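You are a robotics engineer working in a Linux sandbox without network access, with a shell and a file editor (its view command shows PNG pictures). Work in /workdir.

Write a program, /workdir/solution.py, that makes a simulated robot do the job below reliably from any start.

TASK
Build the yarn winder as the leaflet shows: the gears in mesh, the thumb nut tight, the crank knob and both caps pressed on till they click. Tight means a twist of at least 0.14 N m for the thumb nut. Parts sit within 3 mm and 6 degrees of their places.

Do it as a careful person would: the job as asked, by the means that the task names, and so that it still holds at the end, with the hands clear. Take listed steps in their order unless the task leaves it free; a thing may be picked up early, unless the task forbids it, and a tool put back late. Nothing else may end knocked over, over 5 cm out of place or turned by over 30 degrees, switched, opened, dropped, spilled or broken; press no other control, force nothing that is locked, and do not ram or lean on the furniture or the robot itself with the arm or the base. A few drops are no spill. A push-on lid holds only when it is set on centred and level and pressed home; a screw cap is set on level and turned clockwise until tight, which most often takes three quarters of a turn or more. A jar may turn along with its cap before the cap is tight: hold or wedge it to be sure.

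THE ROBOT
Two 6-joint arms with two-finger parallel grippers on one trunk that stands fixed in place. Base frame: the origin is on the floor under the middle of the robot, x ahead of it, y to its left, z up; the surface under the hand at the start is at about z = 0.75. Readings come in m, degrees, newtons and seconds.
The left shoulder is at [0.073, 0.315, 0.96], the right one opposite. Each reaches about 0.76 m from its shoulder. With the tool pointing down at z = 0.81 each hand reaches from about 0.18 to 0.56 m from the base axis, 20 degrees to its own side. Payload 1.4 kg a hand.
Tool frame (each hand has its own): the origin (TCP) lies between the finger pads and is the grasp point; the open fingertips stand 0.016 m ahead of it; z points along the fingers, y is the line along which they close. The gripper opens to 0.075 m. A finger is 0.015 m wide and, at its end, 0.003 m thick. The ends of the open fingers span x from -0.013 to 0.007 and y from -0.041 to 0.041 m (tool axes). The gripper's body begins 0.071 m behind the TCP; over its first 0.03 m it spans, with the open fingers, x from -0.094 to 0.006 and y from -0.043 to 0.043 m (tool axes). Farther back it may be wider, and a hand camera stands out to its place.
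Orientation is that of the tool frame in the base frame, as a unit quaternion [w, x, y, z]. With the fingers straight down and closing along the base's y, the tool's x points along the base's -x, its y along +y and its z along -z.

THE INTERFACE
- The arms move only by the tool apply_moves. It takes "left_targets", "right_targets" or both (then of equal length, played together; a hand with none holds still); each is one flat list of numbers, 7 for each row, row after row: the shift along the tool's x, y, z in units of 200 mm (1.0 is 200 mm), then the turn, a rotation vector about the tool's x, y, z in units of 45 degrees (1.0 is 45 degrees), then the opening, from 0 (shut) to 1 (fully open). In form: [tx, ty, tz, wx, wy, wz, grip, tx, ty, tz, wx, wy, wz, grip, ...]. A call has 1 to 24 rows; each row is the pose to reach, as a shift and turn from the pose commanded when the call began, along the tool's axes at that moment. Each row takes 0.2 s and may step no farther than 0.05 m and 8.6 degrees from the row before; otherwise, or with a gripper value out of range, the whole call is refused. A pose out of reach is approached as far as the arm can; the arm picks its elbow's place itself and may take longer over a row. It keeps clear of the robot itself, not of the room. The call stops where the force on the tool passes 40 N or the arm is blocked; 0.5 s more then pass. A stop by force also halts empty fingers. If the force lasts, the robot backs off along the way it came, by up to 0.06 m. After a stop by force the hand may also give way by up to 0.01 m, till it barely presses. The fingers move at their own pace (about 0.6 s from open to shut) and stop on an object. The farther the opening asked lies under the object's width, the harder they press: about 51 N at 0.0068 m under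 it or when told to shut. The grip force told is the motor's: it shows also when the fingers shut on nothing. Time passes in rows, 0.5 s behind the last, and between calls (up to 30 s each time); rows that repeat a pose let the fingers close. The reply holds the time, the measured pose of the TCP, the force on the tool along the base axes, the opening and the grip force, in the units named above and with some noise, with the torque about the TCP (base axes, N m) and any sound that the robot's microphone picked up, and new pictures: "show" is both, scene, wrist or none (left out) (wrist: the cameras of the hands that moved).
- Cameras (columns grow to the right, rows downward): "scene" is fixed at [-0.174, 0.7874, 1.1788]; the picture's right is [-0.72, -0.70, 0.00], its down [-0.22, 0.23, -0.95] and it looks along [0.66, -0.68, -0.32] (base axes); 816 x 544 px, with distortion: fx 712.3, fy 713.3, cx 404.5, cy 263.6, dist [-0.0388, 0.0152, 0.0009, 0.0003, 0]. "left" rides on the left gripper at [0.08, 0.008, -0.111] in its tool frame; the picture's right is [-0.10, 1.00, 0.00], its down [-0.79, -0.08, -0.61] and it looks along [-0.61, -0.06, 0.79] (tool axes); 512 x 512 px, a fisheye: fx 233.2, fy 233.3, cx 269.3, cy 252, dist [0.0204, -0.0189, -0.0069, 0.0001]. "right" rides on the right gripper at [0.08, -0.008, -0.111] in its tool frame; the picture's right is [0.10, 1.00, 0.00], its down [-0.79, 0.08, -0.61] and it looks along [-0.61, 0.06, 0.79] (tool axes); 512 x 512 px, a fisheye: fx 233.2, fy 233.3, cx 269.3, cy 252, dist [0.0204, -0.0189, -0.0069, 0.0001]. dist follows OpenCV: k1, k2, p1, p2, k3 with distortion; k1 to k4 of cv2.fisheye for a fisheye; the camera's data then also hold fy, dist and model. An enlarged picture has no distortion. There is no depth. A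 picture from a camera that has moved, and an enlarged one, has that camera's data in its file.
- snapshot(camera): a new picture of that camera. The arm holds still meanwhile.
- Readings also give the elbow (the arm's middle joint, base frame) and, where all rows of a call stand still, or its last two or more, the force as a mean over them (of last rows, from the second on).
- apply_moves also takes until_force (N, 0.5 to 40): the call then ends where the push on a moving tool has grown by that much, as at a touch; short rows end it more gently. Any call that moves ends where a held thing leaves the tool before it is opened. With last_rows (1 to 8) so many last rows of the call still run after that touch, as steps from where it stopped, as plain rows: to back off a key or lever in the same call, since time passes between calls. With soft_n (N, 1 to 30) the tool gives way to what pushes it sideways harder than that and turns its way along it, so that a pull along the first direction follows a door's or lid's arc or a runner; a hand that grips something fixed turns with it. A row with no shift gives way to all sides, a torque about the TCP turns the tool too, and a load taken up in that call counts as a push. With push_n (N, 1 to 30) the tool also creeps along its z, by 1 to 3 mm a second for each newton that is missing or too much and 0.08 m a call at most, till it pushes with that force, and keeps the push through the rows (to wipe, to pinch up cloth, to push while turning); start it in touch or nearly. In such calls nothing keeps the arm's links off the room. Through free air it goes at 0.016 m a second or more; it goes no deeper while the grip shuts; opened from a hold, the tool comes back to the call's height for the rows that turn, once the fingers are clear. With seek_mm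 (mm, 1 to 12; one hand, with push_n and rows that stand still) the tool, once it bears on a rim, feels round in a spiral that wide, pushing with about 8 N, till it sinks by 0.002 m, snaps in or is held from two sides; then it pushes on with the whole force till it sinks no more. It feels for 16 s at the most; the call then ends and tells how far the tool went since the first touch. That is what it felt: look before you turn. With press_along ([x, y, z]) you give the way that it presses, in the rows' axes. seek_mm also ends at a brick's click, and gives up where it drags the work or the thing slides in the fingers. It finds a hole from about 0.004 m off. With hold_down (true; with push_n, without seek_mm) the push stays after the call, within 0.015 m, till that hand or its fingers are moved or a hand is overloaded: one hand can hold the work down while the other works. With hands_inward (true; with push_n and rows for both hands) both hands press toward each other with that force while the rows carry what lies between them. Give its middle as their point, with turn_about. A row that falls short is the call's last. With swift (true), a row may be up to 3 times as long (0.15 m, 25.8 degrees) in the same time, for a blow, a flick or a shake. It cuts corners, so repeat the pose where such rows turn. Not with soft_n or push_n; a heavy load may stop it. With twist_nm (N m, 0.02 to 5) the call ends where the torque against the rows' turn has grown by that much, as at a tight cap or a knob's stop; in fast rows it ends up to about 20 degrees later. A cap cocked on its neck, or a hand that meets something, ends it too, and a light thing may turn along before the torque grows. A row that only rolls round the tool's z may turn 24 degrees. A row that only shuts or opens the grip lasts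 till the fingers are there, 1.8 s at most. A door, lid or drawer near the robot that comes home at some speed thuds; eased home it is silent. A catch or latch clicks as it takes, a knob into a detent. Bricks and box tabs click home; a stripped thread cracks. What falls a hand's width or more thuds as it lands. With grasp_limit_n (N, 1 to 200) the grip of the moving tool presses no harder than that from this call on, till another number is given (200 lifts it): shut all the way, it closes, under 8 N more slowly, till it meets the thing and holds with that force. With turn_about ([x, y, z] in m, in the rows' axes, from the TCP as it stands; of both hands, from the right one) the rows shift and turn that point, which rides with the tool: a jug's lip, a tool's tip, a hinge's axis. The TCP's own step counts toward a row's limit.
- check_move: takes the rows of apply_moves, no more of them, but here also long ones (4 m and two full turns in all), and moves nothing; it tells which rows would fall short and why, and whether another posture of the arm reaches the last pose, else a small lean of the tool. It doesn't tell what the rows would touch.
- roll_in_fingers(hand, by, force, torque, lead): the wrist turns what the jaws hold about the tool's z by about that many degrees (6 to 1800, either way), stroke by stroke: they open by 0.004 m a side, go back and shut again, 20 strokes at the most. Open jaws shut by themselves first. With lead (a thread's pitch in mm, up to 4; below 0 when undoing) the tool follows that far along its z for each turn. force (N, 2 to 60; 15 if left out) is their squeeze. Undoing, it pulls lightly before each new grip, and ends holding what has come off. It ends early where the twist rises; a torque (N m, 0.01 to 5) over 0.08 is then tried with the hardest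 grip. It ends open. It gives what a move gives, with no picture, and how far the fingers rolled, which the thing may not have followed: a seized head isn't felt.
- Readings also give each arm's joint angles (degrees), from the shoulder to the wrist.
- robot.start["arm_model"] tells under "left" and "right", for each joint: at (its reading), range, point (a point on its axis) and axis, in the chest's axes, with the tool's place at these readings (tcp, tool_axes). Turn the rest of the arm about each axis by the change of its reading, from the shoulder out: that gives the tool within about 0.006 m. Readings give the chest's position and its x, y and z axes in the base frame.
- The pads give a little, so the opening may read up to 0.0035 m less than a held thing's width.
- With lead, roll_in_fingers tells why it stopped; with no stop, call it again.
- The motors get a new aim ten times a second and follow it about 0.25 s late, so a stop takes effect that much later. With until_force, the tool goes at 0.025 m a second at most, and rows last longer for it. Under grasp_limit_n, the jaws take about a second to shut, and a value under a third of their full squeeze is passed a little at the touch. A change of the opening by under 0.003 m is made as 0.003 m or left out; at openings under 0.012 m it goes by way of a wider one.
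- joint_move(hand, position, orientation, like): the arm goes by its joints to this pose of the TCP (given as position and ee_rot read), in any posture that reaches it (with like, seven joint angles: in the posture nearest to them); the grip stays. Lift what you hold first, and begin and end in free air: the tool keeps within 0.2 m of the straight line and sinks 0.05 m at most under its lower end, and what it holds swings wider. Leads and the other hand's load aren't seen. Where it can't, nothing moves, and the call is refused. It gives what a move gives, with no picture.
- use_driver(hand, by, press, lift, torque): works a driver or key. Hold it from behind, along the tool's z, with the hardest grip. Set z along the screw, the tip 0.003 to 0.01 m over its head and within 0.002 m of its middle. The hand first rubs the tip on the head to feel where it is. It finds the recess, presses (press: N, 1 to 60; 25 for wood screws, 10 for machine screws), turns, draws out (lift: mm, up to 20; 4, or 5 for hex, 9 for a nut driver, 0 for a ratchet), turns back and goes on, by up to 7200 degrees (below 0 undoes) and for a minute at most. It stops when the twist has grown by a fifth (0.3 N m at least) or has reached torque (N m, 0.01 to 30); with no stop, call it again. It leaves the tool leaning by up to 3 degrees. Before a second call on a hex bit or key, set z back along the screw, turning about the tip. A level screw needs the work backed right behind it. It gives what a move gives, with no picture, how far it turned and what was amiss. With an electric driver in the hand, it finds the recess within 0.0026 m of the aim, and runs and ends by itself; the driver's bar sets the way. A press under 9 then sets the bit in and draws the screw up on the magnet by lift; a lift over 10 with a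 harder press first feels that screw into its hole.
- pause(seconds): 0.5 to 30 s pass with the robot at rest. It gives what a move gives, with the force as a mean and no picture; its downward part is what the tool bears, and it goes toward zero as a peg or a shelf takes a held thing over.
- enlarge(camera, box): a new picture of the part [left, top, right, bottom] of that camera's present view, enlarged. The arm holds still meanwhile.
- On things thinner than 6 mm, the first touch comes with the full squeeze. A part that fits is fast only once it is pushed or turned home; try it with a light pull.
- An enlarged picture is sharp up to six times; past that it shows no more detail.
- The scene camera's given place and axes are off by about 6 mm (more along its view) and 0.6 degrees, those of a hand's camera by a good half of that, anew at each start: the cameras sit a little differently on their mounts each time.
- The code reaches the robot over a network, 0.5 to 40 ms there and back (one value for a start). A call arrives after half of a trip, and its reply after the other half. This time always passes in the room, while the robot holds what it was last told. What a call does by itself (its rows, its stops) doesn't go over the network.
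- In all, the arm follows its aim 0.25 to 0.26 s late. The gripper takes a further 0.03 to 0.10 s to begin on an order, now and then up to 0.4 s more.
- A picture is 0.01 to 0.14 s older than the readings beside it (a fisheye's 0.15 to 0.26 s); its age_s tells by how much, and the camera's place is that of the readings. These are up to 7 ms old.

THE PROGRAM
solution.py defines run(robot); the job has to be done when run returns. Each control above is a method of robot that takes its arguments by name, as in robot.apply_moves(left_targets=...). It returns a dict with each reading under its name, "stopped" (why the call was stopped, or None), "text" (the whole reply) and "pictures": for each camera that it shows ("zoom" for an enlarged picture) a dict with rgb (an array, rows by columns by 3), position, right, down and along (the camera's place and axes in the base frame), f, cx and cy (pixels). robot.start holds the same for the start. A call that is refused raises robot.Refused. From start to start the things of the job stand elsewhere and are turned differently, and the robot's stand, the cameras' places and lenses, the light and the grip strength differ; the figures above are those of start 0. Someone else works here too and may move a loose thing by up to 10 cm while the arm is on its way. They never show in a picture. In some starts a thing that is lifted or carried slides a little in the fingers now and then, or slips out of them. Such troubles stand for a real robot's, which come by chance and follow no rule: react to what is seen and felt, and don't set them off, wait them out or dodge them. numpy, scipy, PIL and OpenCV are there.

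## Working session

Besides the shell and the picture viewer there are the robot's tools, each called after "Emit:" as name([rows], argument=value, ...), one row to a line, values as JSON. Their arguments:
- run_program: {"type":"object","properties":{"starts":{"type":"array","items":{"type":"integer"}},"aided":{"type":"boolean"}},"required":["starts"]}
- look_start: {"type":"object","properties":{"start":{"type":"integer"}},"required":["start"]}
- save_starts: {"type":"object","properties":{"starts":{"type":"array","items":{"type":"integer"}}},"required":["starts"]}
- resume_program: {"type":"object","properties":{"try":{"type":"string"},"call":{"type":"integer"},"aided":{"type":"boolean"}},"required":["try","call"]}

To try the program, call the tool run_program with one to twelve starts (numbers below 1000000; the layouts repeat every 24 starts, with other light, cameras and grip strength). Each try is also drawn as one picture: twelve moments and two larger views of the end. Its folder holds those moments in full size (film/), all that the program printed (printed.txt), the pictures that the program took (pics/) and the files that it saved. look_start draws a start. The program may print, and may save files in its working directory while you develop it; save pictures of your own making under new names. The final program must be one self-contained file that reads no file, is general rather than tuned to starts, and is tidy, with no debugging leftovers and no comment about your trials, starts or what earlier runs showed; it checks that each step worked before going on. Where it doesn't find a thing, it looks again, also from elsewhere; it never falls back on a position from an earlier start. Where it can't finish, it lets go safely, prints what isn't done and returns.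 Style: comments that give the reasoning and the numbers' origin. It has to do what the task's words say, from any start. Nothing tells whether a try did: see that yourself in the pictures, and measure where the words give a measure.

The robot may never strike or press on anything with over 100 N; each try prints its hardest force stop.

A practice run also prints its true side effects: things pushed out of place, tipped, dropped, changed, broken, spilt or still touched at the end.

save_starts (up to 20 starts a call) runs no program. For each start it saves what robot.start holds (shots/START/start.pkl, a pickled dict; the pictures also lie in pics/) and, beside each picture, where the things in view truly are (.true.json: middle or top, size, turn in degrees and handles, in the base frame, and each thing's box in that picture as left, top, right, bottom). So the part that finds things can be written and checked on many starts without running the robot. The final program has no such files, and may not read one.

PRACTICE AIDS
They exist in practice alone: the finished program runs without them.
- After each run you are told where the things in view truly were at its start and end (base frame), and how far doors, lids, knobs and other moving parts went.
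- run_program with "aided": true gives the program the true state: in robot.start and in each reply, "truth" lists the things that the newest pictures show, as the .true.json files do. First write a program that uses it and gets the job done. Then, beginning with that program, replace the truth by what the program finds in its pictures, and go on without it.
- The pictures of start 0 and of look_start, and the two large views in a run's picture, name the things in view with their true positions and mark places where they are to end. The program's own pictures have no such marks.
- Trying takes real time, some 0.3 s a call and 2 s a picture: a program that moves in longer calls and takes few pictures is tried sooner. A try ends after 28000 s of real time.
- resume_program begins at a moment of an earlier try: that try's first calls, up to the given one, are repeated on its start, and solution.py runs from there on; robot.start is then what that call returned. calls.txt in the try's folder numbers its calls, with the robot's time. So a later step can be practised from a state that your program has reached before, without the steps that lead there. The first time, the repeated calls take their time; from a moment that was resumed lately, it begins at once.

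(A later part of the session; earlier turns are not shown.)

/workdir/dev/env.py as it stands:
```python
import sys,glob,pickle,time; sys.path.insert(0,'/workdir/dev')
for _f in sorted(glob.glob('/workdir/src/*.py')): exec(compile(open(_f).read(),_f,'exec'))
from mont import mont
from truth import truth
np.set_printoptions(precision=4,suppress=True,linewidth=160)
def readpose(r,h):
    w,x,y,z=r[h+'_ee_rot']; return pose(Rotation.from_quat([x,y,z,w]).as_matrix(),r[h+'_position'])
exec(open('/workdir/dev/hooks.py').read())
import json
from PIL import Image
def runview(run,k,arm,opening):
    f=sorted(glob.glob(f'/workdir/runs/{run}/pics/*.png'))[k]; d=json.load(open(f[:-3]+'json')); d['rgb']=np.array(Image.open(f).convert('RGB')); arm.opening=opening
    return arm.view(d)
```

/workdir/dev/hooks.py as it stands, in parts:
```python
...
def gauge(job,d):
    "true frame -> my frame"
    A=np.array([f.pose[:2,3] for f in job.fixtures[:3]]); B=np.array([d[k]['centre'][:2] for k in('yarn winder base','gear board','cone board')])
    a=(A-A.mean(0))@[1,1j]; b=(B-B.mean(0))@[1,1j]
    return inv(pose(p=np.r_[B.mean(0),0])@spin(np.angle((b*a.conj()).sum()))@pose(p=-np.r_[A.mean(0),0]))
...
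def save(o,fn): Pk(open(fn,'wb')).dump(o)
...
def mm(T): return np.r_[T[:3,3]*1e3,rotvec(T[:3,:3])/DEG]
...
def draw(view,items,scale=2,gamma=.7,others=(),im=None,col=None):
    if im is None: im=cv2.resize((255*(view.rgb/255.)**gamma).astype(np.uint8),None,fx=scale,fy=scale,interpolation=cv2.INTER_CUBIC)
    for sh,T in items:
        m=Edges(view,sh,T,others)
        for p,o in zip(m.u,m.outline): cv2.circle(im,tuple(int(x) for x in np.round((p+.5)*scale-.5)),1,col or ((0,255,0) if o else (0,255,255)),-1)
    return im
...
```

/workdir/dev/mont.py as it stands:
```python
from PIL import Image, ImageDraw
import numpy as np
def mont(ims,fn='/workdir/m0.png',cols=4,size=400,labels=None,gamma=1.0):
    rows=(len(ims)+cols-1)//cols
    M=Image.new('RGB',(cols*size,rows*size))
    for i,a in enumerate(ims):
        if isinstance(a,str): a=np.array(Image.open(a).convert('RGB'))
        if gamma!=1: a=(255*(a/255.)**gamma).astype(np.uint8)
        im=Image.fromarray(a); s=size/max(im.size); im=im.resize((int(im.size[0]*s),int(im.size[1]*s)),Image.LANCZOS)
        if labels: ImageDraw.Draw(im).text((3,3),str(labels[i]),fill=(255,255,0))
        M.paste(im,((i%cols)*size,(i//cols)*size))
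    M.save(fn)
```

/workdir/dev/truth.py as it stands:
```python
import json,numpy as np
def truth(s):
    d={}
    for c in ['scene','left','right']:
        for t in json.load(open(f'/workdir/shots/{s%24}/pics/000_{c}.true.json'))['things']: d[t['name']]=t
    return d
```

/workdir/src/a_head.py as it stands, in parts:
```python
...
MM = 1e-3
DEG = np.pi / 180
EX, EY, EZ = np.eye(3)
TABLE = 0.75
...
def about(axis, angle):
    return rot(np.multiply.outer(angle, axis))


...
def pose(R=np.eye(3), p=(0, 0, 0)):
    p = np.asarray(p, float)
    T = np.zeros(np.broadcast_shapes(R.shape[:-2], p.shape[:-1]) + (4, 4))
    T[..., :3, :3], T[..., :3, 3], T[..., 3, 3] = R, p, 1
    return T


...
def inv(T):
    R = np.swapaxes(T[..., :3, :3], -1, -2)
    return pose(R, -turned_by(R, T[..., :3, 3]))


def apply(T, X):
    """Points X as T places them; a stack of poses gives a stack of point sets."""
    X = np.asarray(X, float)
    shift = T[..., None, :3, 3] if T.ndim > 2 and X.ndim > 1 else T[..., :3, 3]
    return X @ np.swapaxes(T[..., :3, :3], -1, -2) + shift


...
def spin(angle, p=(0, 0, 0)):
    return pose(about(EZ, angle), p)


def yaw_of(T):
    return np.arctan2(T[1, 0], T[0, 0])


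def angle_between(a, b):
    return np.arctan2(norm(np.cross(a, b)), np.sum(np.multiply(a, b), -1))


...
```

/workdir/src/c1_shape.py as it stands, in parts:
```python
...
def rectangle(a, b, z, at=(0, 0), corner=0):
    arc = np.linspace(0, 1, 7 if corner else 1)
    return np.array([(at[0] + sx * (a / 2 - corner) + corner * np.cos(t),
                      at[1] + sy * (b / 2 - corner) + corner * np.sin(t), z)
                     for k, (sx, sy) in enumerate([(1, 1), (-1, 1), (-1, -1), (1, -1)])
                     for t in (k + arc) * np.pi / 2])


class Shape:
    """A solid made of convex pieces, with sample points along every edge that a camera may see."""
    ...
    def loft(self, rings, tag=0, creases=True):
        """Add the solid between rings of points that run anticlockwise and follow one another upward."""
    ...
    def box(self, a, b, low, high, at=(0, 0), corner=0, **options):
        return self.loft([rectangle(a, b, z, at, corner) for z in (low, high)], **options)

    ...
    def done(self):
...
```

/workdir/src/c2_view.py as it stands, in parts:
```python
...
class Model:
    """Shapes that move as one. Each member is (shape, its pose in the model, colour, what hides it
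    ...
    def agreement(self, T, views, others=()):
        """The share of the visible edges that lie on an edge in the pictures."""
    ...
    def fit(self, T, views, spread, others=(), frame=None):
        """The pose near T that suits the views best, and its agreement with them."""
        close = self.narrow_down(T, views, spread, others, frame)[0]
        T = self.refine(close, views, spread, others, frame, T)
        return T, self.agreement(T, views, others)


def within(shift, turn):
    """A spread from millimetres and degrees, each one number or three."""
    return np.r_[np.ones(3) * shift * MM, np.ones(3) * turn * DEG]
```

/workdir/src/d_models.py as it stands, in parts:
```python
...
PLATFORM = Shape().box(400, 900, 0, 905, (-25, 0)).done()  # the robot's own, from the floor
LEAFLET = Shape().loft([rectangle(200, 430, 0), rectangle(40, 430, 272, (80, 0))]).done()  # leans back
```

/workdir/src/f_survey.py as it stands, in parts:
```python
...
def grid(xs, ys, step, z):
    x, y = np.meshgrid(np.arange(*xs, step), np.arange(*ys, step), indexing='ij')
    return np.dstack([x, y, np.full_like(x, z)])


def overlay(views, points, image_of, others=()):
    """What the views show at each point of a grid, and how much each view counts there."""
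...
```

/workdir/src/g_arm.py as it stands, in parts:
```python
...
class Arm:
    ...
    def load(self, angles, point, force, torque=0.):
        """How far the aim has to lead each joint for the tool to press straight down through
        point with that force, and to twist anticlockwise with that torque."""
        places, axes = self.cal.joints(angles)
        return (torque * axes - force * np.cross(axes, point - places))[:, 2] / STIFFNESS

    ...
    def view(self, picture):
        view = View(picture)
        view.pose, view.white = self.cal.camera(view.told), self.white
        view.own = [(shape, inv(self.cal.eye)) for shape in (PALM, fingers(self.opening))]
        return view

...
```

View /workdir/m0.png

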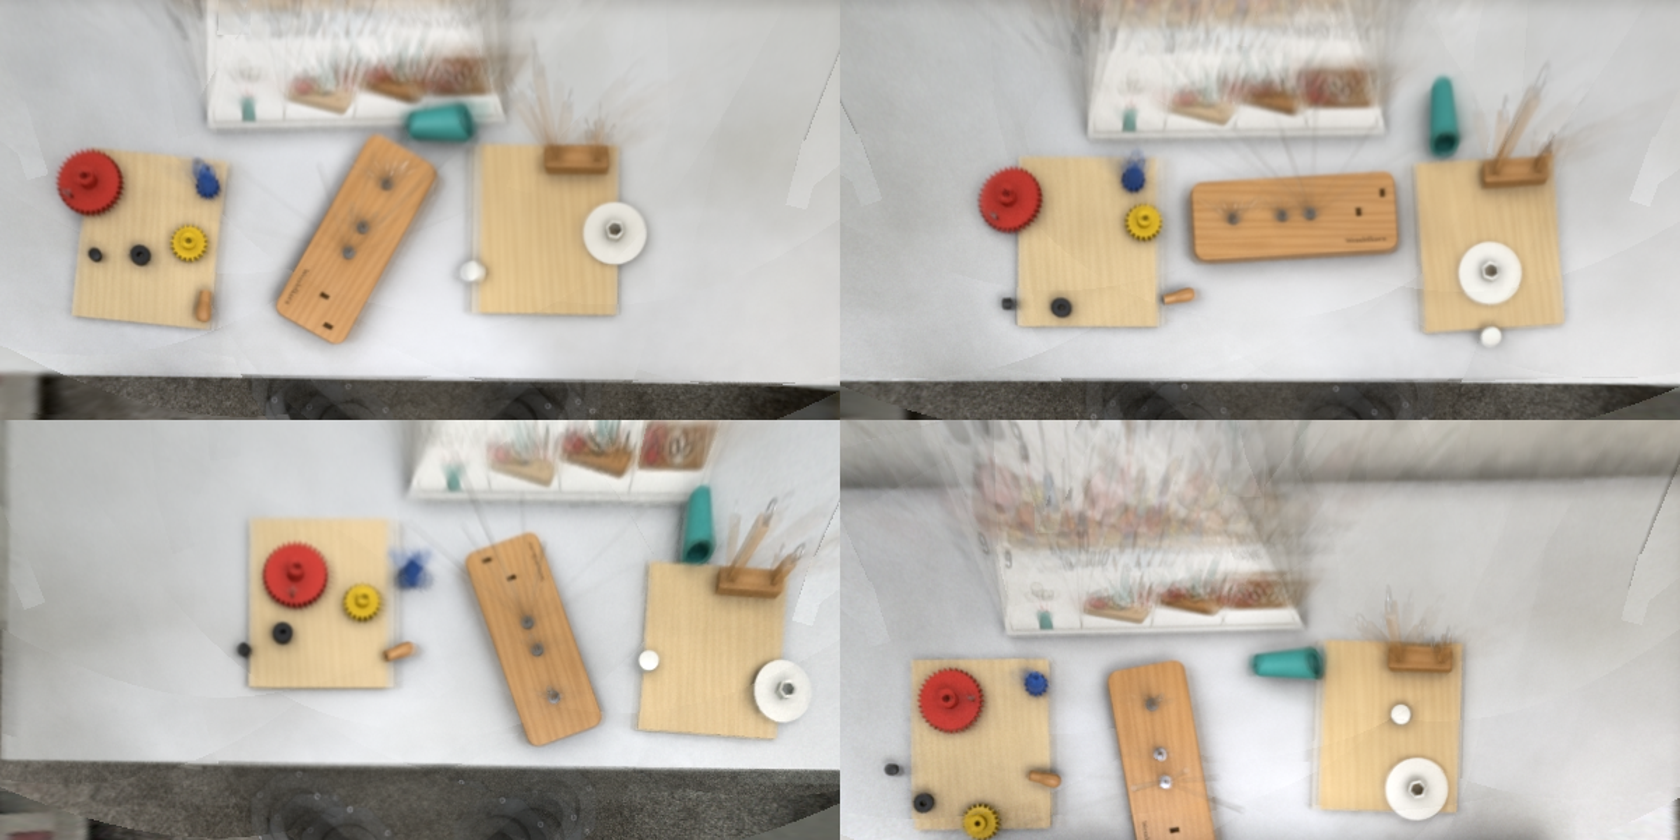

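```bash
cd /workdir && export OMP_NUM_THREADS=1 && python3 - <<'E'
s=open('src/d_models.py').read()
s=s[:s.index("LEAFLET = ")]+'''
# The leaflet is an A3 sheet that faces the robot and leans back; its frame lies under the sheet's middle.
SHEET_AT = pose(about(EY, 27 * DEG), (0, 0, .132))
SHEET = Shape(8).box(2, 420, -148.5, 148.5, creases=False).done()
LEAFLET = Shape().loft([rectangle(150, 430, 0), rectangle(20, 430, 270, (73, 0))]).box(180, 430, 0, 8, (-8, 0)).done()
'''
open('src/d_models.py','w').write(s)
E
cat > src/f2_find.py <<'E'
# ---------------------------------------------------------------- finding the leaflet and the parts

def find_leaflet(views):
    """The leaflet stands where its print looks the same from all sides."""
    step = 6 * MM
    sheet = grid((-.12, .06), (-.55, .55), step, 0)[..., [2, 1, 0]]

    def sameness(T):
        grey, weight = overlay(views, apply(T @ SHEET_AT, sheet), lambda view: view.colour[..., 0])
        detail = np.array([np.tanh(8 * (1 - g / (cv2.blur(g, (7, 7)) + 1))) for g in grey]) * (weight > 0)
        pairs = (detail.sum(0) ** 2 - (detail ** 2).sum(0)) / ((weight > 0).sum(0) + 2) ** 2
        along = np.convolve(pairs.sum(0), np.hanning(100) ** .3, 'same')
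        return along.max(), T @ pose(p=sheet[0, along.argmax()] * EY)

    T = max((sameness(pose(p=(x, 0, TABLE))) for x in np.arange(.52, .86, .008)), key=lambda found: found[0])[1]
    T = Model(SHEET, 'white').fit(T @ SHEET_AT, views, within((4, 20, .5), (.1, .3, 2)), frame=T)[0] @ inv(SHEET_AT)
    return spin(yaw_of(T), (*T[:2, 3], TABLE))
E
mv src/f_survey.py src/f1_survey.py
cat > dev/t.py <<'E'
exec(open('/workdir/dev/env.py').read())
ims=[]
for n in list(range(12))+[17]:
    job=load(f'dev/sv{n}.pkl'); t0=time.time(); T=find_leaflet(job.views); G=gauge(job,truth(n)); t=truth(n).get('yarn winder leaflet')
    print(n,mm(inv(G)@T)[[0,1,5]],t and (t['centre'],t['yaw']),round(Model(SHEET,'white').agreement(T@SHEET_AT,job.views),2),round(time.time()-t0,1))
    if n in(0,4,11,17):
        v=min(job.views,key=lambda v:angle_between(v.pose[:3,2],(T@SHEET_AT-v.pose)[:3,3])); im=draw(v,[(SHEET,T@SHEET_AT)],2); ims.append(im[::-1,::-1][:600,100:900])
Image.fromarray(np.vstack([np.hstack(ims[:2]),np.hstack(ims[2:])])).save('m0.png')
E
python3 dev/t.py
```

```text
0 [698.35 104.09   2.17] None 0.65 3.0
1 [711.24  -5.03   0.06] None 0.71 3.1
2 [637.19 -18.26   1.79] ([0.662, -0.018, 0.883], -88.0) 0.64 3.1
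3 [743.02 -96.03   1.88] None 0.72 3.0
4 [ 770.4  -189.91    0.08] None 0.7 3.1
5 [718.92 109.54   0.48] None 0.69 3.1
6 [660.4  114.61   1.26] None 0.42 3.0
7 [756.23  78.32  -0.55] None 0.68 3.0
8 [710.99 104.61   3.85] None 0.78 2.9
9 [701.3  102.14   0.55] ([0.725, 0.103, 0.883], -90.0) 0.67 3.1
10 [764.98 -31.11  -0.4 ] None 0.74 3.0
11 [588.43 144.96   0.56] ([0.614, 0.146, 0.883], -90.0) 0.63 3.0
17 [684.08  36.92   1.01] None 0.71 3.0
```

```bash
cd /workdir && wc -l src/*.py dev/*.py
```

```text
   123 src/a_head.py
   118 src/b_kin.py
    93 src/c1_shape.py
   234 src/c2_view.py
   165 src/d_models.py
   148 src/f1_survey.py
    17 src/f2_find.py
   188 src/g_arm.py
    27 src/h_plan.py
   176 src/j_job.py
    18 dev/armdev.py
    74 dev/ba.py
     7 dev/build.py
    24 dev/c5.py
    36 dev/cal.py
    19 dev/cam.py
     7 dev/common.py
     2 dev/devglob.py
    13 dev/env.py
    35 dev/exp.py
    51 dev/fitfinger.py
    58 dev/fitparts.py
    34 dev/fitshape.py
    68 dev/hooks.py
    37 dev/kin.py
    16 dev/mksv.py
    12 dev/mont.py
     7 dev/p1.py
    22 dev/partfit.py
    22 dev/parts0.py
    16 dev/survey_prog.py
     8 dev/t.py
    19 dev/t1.py
    10 dev/t2.py
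    30 dev/t3.py
    21 dev/t4.py
     9 dev/t5.py
    33 dev/t6.py
     6 dev/truth.py
     6 dev/v1.py
    12 dev/v2.py
    17 dev/v3.py
   132 dev/vis.py
  2170 total
```

```bash
cd /workdir && cat src/a_head.py src/b_kin.py src/c1_shape.py
```

```text
import itertools

import cv2
import numpy as np
from scipy.spatial.transform import Rotation

MM = 1e-3
DEG = np.pi / 180
EX, EY, EZ = np.eye(3)
TABLE = 0.75


class Trouble(Exception):
    """A step did not work out; the caller may try it again."""


# ---------------------------------------------------------------- geometry
# Poses are 4 x 4 matrices. Most helpers also take stacks of them.

def norm(v):
    return np.linalg.norm(v, axis=-1)


def unit(v):
    v = np.asarray(v, float)
    return v / (norm(v)[..., None] + 1e-12)


def rot(v):
    v = np.asarray(v, float)
    return Rotation.from_rotvec(v.reshape(-1, 3)).as_matrix().reshape(v.shape + (3,))


def about(axis, angle):
    return rot(np.multiply.outer(angle, axis))


def rotvec(R):
    return Rotation.from_matrix(R.reshape(-1, 3, 3)).as_rotvec().reshape(R.shape[:-1])


def pose(R=np.eye(3), p=(0, 0, 0)):
    p = np.asarray(p, float)
    T = np.zeros(np.broadcast_shapes(R.shape[:-2], p.shape[:-1]) + (4, 4))
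    T[..., :3, :3], T[..., :3, 3], T[..., 3, 3] = R, p, 1
    return T


def turned_by(R, v):
    return np.einsum('...ij,...j->...i', R, v)


def inv(T):
    R = np.swapaxes(T[..., :3, :3], -1, -2)
    return pose(R, -turned_by(R, T[..., :3, 3]))


def apply(T, X):
    """Points X as T places them; a stack of poses gives a stack of point sets."""
    X = np.asarray(X, float)
    shift = T[..., None, :3, 3] if T.ndim > 2 and X.ndim > 1 else T[..., :3, 3]
    return X @ np.swapaxes(T[..., :3, :3], -1, -2) + shift


def twist(d):
    """Pose from a shift (first three numbers) and a rotation vector."""
    d = np.asarray(d, float)
    return pose(rot(d[..., 3:]), d[..., :3])


def untwist(T):
    return np.concatenate([T[..., :3, 3], rotvec(T[..., :3, :3])], -1)


def adjoint(T):
    """Turns a small twist in the frame T into the same twist in the frame that T is given in."""
    R = T[:3, :3]
    return np.block([[R, np.cross(T[:3, 3], R.T).T], [np.zeros((3, 3)), R]])


def shifted(T, d):
    return pose(T[..., :3, :3], T[..., :3, 3] + d)


def spin(angle, p=(0, 0, 0)):
    return pose(about(EZ, angle), p)


def yaw_of(T):
    return np.arctan2(T[1, 0], T[0, 0])


def angle_between(a, b):
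    return np.arctan2(norm(np.cross(a, b)), np.sum(np.multiply(a, b), -1))


def turn_onto(a, b):
    """The smallest rotation that takes direction a to direction b."""
    axis = np.cross(a, b)
    if norm(axis) < 1e-6:
        axis = np.cross(a, EX if abs(a[0]) < .9 else EY)
    return rot(unit(axis) * angle_between(a, b))


def wrap(a, period=2 * np.pi):
    return (a + period / 2) % period - period / 2


def rigid(T):
    """The pose cleaned of rounding errors, which grow quickly when poses are chained."""
    u, _, vt = np.linalg.svd(T[:3, :3])
    return pose(u @ vt, T[:3, 3])


def tool_axes(heading, lean, side=0.0):
    """Fingers down, then leaning forward by lean; the camera trails behind the heading."""
    return about(EZ, heading) @ about(EX, side) @ about(-EY, lean) @ np.diag([-1., 1, -1])


def blend(A, B, s):
    """Poses on the straight way from A to B."""
    R = A[:3, :3] @ about(rotvec(A[:3, :3].T @ B[:3, :3]), s)
    return pose(R, A[:3, 3] + np.multiply.outer(s, B[:3, 3] - A[:3, 3]))
# ---------------------------------------------------------------- the arm's joints

class Chain:
    """An arm as its motors read it.

    Angles count from the pose with the upper arm upright and the tool level and ahead. There the
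    joints turn about the base's z, y, y, y, z and x, which allows a closed solution.
    """
    AXES = np.array([EZ, EY, EY, EY, EZ, EX])
    LEVEL = np.array([0, 0, 90, 0, 90, 0])
    TOOL = np.array([[0., 0, 1], [0, 1, 0], [-1, 0, 0]])

    def __init__(self, start, name):
        model = start['arm_model'][name]
        at, limits, points, axes = (np.array(model[k], float)[[0, 1, 3, 4, 5, 6]]
                                    for k in ('at', 'range', 'point', 'axis'))
        T, origins, signs = pose(p=start['chest position']), [], []
        for i in range(6):
            origins.append(apply(T, points[i]))
            signs.append(np.sign(T[:3, :3] @ axes[i] @ self.AXES[i]))
            R = about(unit(axes[i]), (self.LEVEL[i] - at[i]) * DEG)
            T = T @ pose(R, points[i] - R @ points[i])
        origins[4] = origins[5] = np.r_[origins[4][:2], origins[5][2]]  # the wrist axes meet
        self.foot = origins[0]
        self.links = np.diff(origins + [apply(T, model['tcp'])], axis=0) * [1, 0, 1]
        self.limits = np.sort((limits - self.LEVEL[:, None]) * np.array(signs)[:, None]) * DEG

    def frames(self, angles):
        """The tool's pose, and each joint's place and axis."""
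        R, p, places, axes = np.eye(3), self.foot + 0 * angles[..., :1], [], []
        for i in range(6):
            R = R @ about(self.AXES[i], angles[..., i])
            places.append(p)
            axes.append(R @ self.AXES[i])
            p = p + R @ self.links[i]
        return pose(R @ self.TOOL, p), np.stack(places, -2), np.stack(axes, -2)

    def tool(self, angles):
        return self.frames(angles)[0]

    def solve(self, T):
        R = T[..., :3, :3] @ self.TOOL.T
        wrist = T[..., :3, 3] - R @ self.links[5] - self.foot
        swing = np.arctan2(wrist[..., 1], wrist[..., 0])
        M = about(EZ, -swing) @ R
        pitch = np.arctan2(-M[..., 2, 0], M[..., 0, 0])
        # In the arm's upright plane, as complex numbers.
        first, upper, fore, hand = self.links[:4, 0] + 1j * self.links[:4, 2]
        span = norm(wrist[..., :2]) + 1j * wrist[..., 2] - first - hand * np.exp(-1j * pitch)
        cos = (abs(span) ** 2 - abs(upper) ** 2 - abs(fore) ** 2) / abs(2 * upper * fore)
        elbow = np.arccos(np.clip(cos, -1, 1)) - np.angle(upper / fore)
        shoulder = np.angle((upper + fore * np.exp(-1j * elbow)) / span)
        return np.stack([swing, shoulder, elbow, wrap(pitch - shoulder - elbow),
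                         np.arcsin(np.clip(M[..., 1, 0], -1, 1)),
                         np.arctan2(-M[..., 1, 2], M[..., 1, 1])], -1)

    def slack(self, angles):
        """Angle left to the nearest limit. A nearly straight elbow and a wrist bent fully
        sideways count as limits too: there small moves of the tool need large ones of the joints."""
        upper, fore = self.links[1:3, 0] + 1j * self.links[1:3, 2]
        room = np.minimum(angles - self.limits[:, 0], self.limits[:, 1] - angles).min(-1)
        bend = angles[..., 2] + np.angle(upper / fore)
        return np.minimum(room, np.minimum((bend - 14 * DEG) / 2, 78 * DEG - abs(angles[..., 4])))

    def within_limits(self, angles):
        low, high = self.limits.T + [[2 * DEG], [-2 * DEG]]
        low[2] = -60 * DEG  # keeps the elbow bent by 16 degrees
        return np.clip(angles, low, high)

    def weight_torques(self, angles):
        """Torque of the links' weight on each joint. The masses (kg) are rough guesses: the
        calibration scales each torque anyway."""
        T, P, A = self.frames(angles)
        lumps = [(1.0, (P[..., 1, :] + P[..., 2, :]) / 2, 2), (1.0, (P[..., 2, :] + P[..., 3, :]) / 2, 3),
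                 (0.4, P[..., 4, :], 4), (0.9, apply(T, [-.04, 0, -.125]), 6)]
        return sum((np.cross(place[..., None, :] - P, -9.8 * mass * EZ) * A).sum(-1) * (np.arange(6) < n)
                   for mass, place, n in lumps)


class Calibration:
    """How the true arm differs from its readings: an offset and a give under load at each joint,
    a shift and tilt of the arm's foot, and one of the camera on its mount."""
    SPREAD = np.r_[[3 * DEG] * 6, 1e-6, [.5 * DEG] * 4, 1e-6,
                   [20 * MM] * 3, [.7 * DEG] * 3, [3 * MM] * 3, [.4 * DEG] * 3]

    def __init__(self, chain, mount):
        self.chain, self.x = chain, np.zeros(len(self.SPREAD))
        self.mount = mount  # the camera in the tool's frame, as told
        self.eye = mount    # the same as measured on the fingers

    def errors(self, angles, x):
        foot = pose(p=self.chain.foot)
        return (x[..., :6] + x[..., 6:12] * self.chain.weight_torques(angles),
                foot @ twist(x[..., 12:18]) @ inv(foot), self.mount @ twist(x[..., 18:]))

    def camera(self, told, x=None):
        """True pose of the camera from the pose that came with its picture."""
        angles = self.chain.solve(told @ inv(self.mount))
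        give, foot, mount = self.errors(angles, self.x if x is None else x)
        return foot @ self.chain.tool(angles + give) @ mount

    def tool(self, angles):
        give, foot, mount = self.errors(angles, self.x)
        return foot @ self.chain.tool(angles + give) @ mount @ inv(self.eye)

    def joints(self, angles):
        """The true place and axis of each joint."""
        give, foot, _ = self.errors(angles, self.x)
        _, places, axes = self.chain.frames(angles + give)
        return apply(foot, places), axes @ foot[:3, :3].T

    def solve(self, T):
        """The readings at which the tool truly is at T, and their slack."""
        _, foot, mount = self.errors(np.zeros(6), self.x)
        true = self.chain.solve(inv(foot) @ T @ self.eye @ inv(mount))
        angles = true - self.errors(true, self.x)[0]
        angles = true - self.errors(angles, self.x)[0]
        return angles, np.minimum(self.chain.slack(angles), self.chain.slack(true))
# ---------------------------------------------------------------- solid models
# Models are written in millimetres and kept in metres.

def circle(r, z, n=48, at=(0, 0), phase=0):
    a = phase * DEG + np.arange(n) * 2 * np.pi / n
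    return np.c_[at[0] + r * np.cos(a), at[1] + r * np.sin(a), np.full(n, float(z))]


def rectangle(a, b, z, at=(0, 0), corner=0):
    arc = np.linspace(0, 1, 7 if corner else 1)
    return np.array([(at[0] + sx * (a / 2 - corner) + corner * np.cos(t),
                      at[1] + sy * (b / 2 - corner) + corner * np.sin(t), z)
                     for k, (sx, sy) in enumerate([(1, 1), (-1, 1), (-1, -1), (1, -1)])
                     for t in (k + arc) * np.pi / 2])


class Shape:
    """A solid made of convex pieces, with sample points along every edge that a camera may see."""

    def __init__(self, step=None):
        self.step, self.rows, self.pieces, self.corners = step, [], [], []

    def edge(self, a, b, n1, n2, crease, tag):
        count = max(1, round(norm(b - a) / self.step))
        for s in (np.arange(count) + .5) / count:
            self.rows.append(np.r_[(a + (b - a) * s) * MM, unit(b - a), n1, n2, crease, tag])

    def loft(self, rings, tag=0, creases=True):
        """Add the solid between rings of points that run anticlockwise and follow one another upward."""
        n = len(rings[0])
        up = unit(np.cross(rings[0][1] - rings[0][0], rings[0][2] - rings[0][1]))
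        normals = [np.tile(-up, (n, 1))]
        for a, b in zip(rings, rings[1:]):
            sides = unit(np.cross(np.roll(a, -1, 0) - b, np.roll(b, -1, 0) - a))
            normals.append(sides)
            faces = np.r_[sides[::max(1, n // 16)], [up, -up]]
            self.corners.append(np.r_[a, b] * MM)
            self.pieces.append(np.c_[faces, (self.corners[-1] @ faces.T).max(0)])
        normals.append(np.tile(up, (n, 1)))
        for j, i in itertools.product(range(len(rings) if self.step else 0), range(n)):
            here, above, beside = normals[j][i], normals[j + 1][i], normals[j][i - 1]
            self.edge(rings[j][i], rings[j][(i + 1) % n], here, above, creases and here @ above < .6, tag)
            if j:
                self.edge(rings[j - 1][i], rings[j][i], here, beside, creases and here @ beside < .6, tag)
        return self

    def lathe(self, profile, n=48, at=(0, 0), phase=0, **options):
        return self.loft([circle(r, z, n, at, phase) for r, z in profile], **options)

    def box(self, a, b, low, high, at=(0, 0), corner=0, **options):
        return self.loft([rectangle(a, b, z, at, corner) for z in (low, high)], **options)

    def hole(self, ring, facing=EZ, tag=0):
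        """Add the rim of a hole in a face."""
        for a, b in zip(ring, np.roll(ring, -1, 0)):
            self.edge(a, b, facing, facing, True, tag)
        return self

    def done(self):
        rows = np.array(self.rows).reshape(-1, 14)
        self.points, self.along, self.n1, self.n2 = np.split(rows[:, :12], 4, axis=1)
        self.crease, self.tag = rows[:, 12] > 0, rows[:, 13].astype(int)
        self.planes = np.vstack(self.pieces).astype(np.float32)
        self.first = np.cumsum([0] + [len(p) for p in self.pieces[:-1]])
        self.hull = np.vstack(self.corners)
        self.low, self.high = self.hull.min(0), self.hull.max(0)
        self.middle = (self.low + self.high) / 2
        self.radius = norm(self.hull - self.middle).max()
        del self.rows
        return self

    def distance(self, X):
        """Distance of points from the solid, below zero inside; near corners it comes out short."""
        beyond = X.astype(np.float32) @ self.planes[:, :3].T - self.planes[:, 3]
        return np.maximum.reduceat(beyond, self.first, axis=1).min(1)

    def crossed(self, X, eye, grow=-.15 * MM):
        """Whether the line of sight meets the solid before each point, and whether behind it."""
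        closing = (eye - X).astype(np.float32) @ self.planes[:, :3].T
        room = self.planes[:, 3] + np.float32(grow) - X.astype(np.float32) @ self.planes[:, :3].T
        t = room / np.where(closing == 0, np.float32(1e-9), closing)
        enter = np.maximum.reduceat(np.where(closing < 0, t, -9), self.first, axis=1)
        leave = np.minimum.reduceat(np.where(closing >= 0, t, 9), self.first, axis=1)
        through = enter < leave
        return (through & (leave > 0) & (enter < 1)).any(1), (through & (enter < 0)).any(1)

    def seen(self, eye):
        """The edge samples that show from eye, and which of them are on the outline."""
        front1, front2 = (((eye - self.points) * n).sum(1) > 0 for n in (self.n1, self.n2))
        rim = front1 != front2
        index = np.flatnonzero(rim | (front1 & self.crease))
        hidden, backed = self.crossed(self.points[index], eye)
        return index[~hidden], (rim[index] & ~backed)[~hidden]
```

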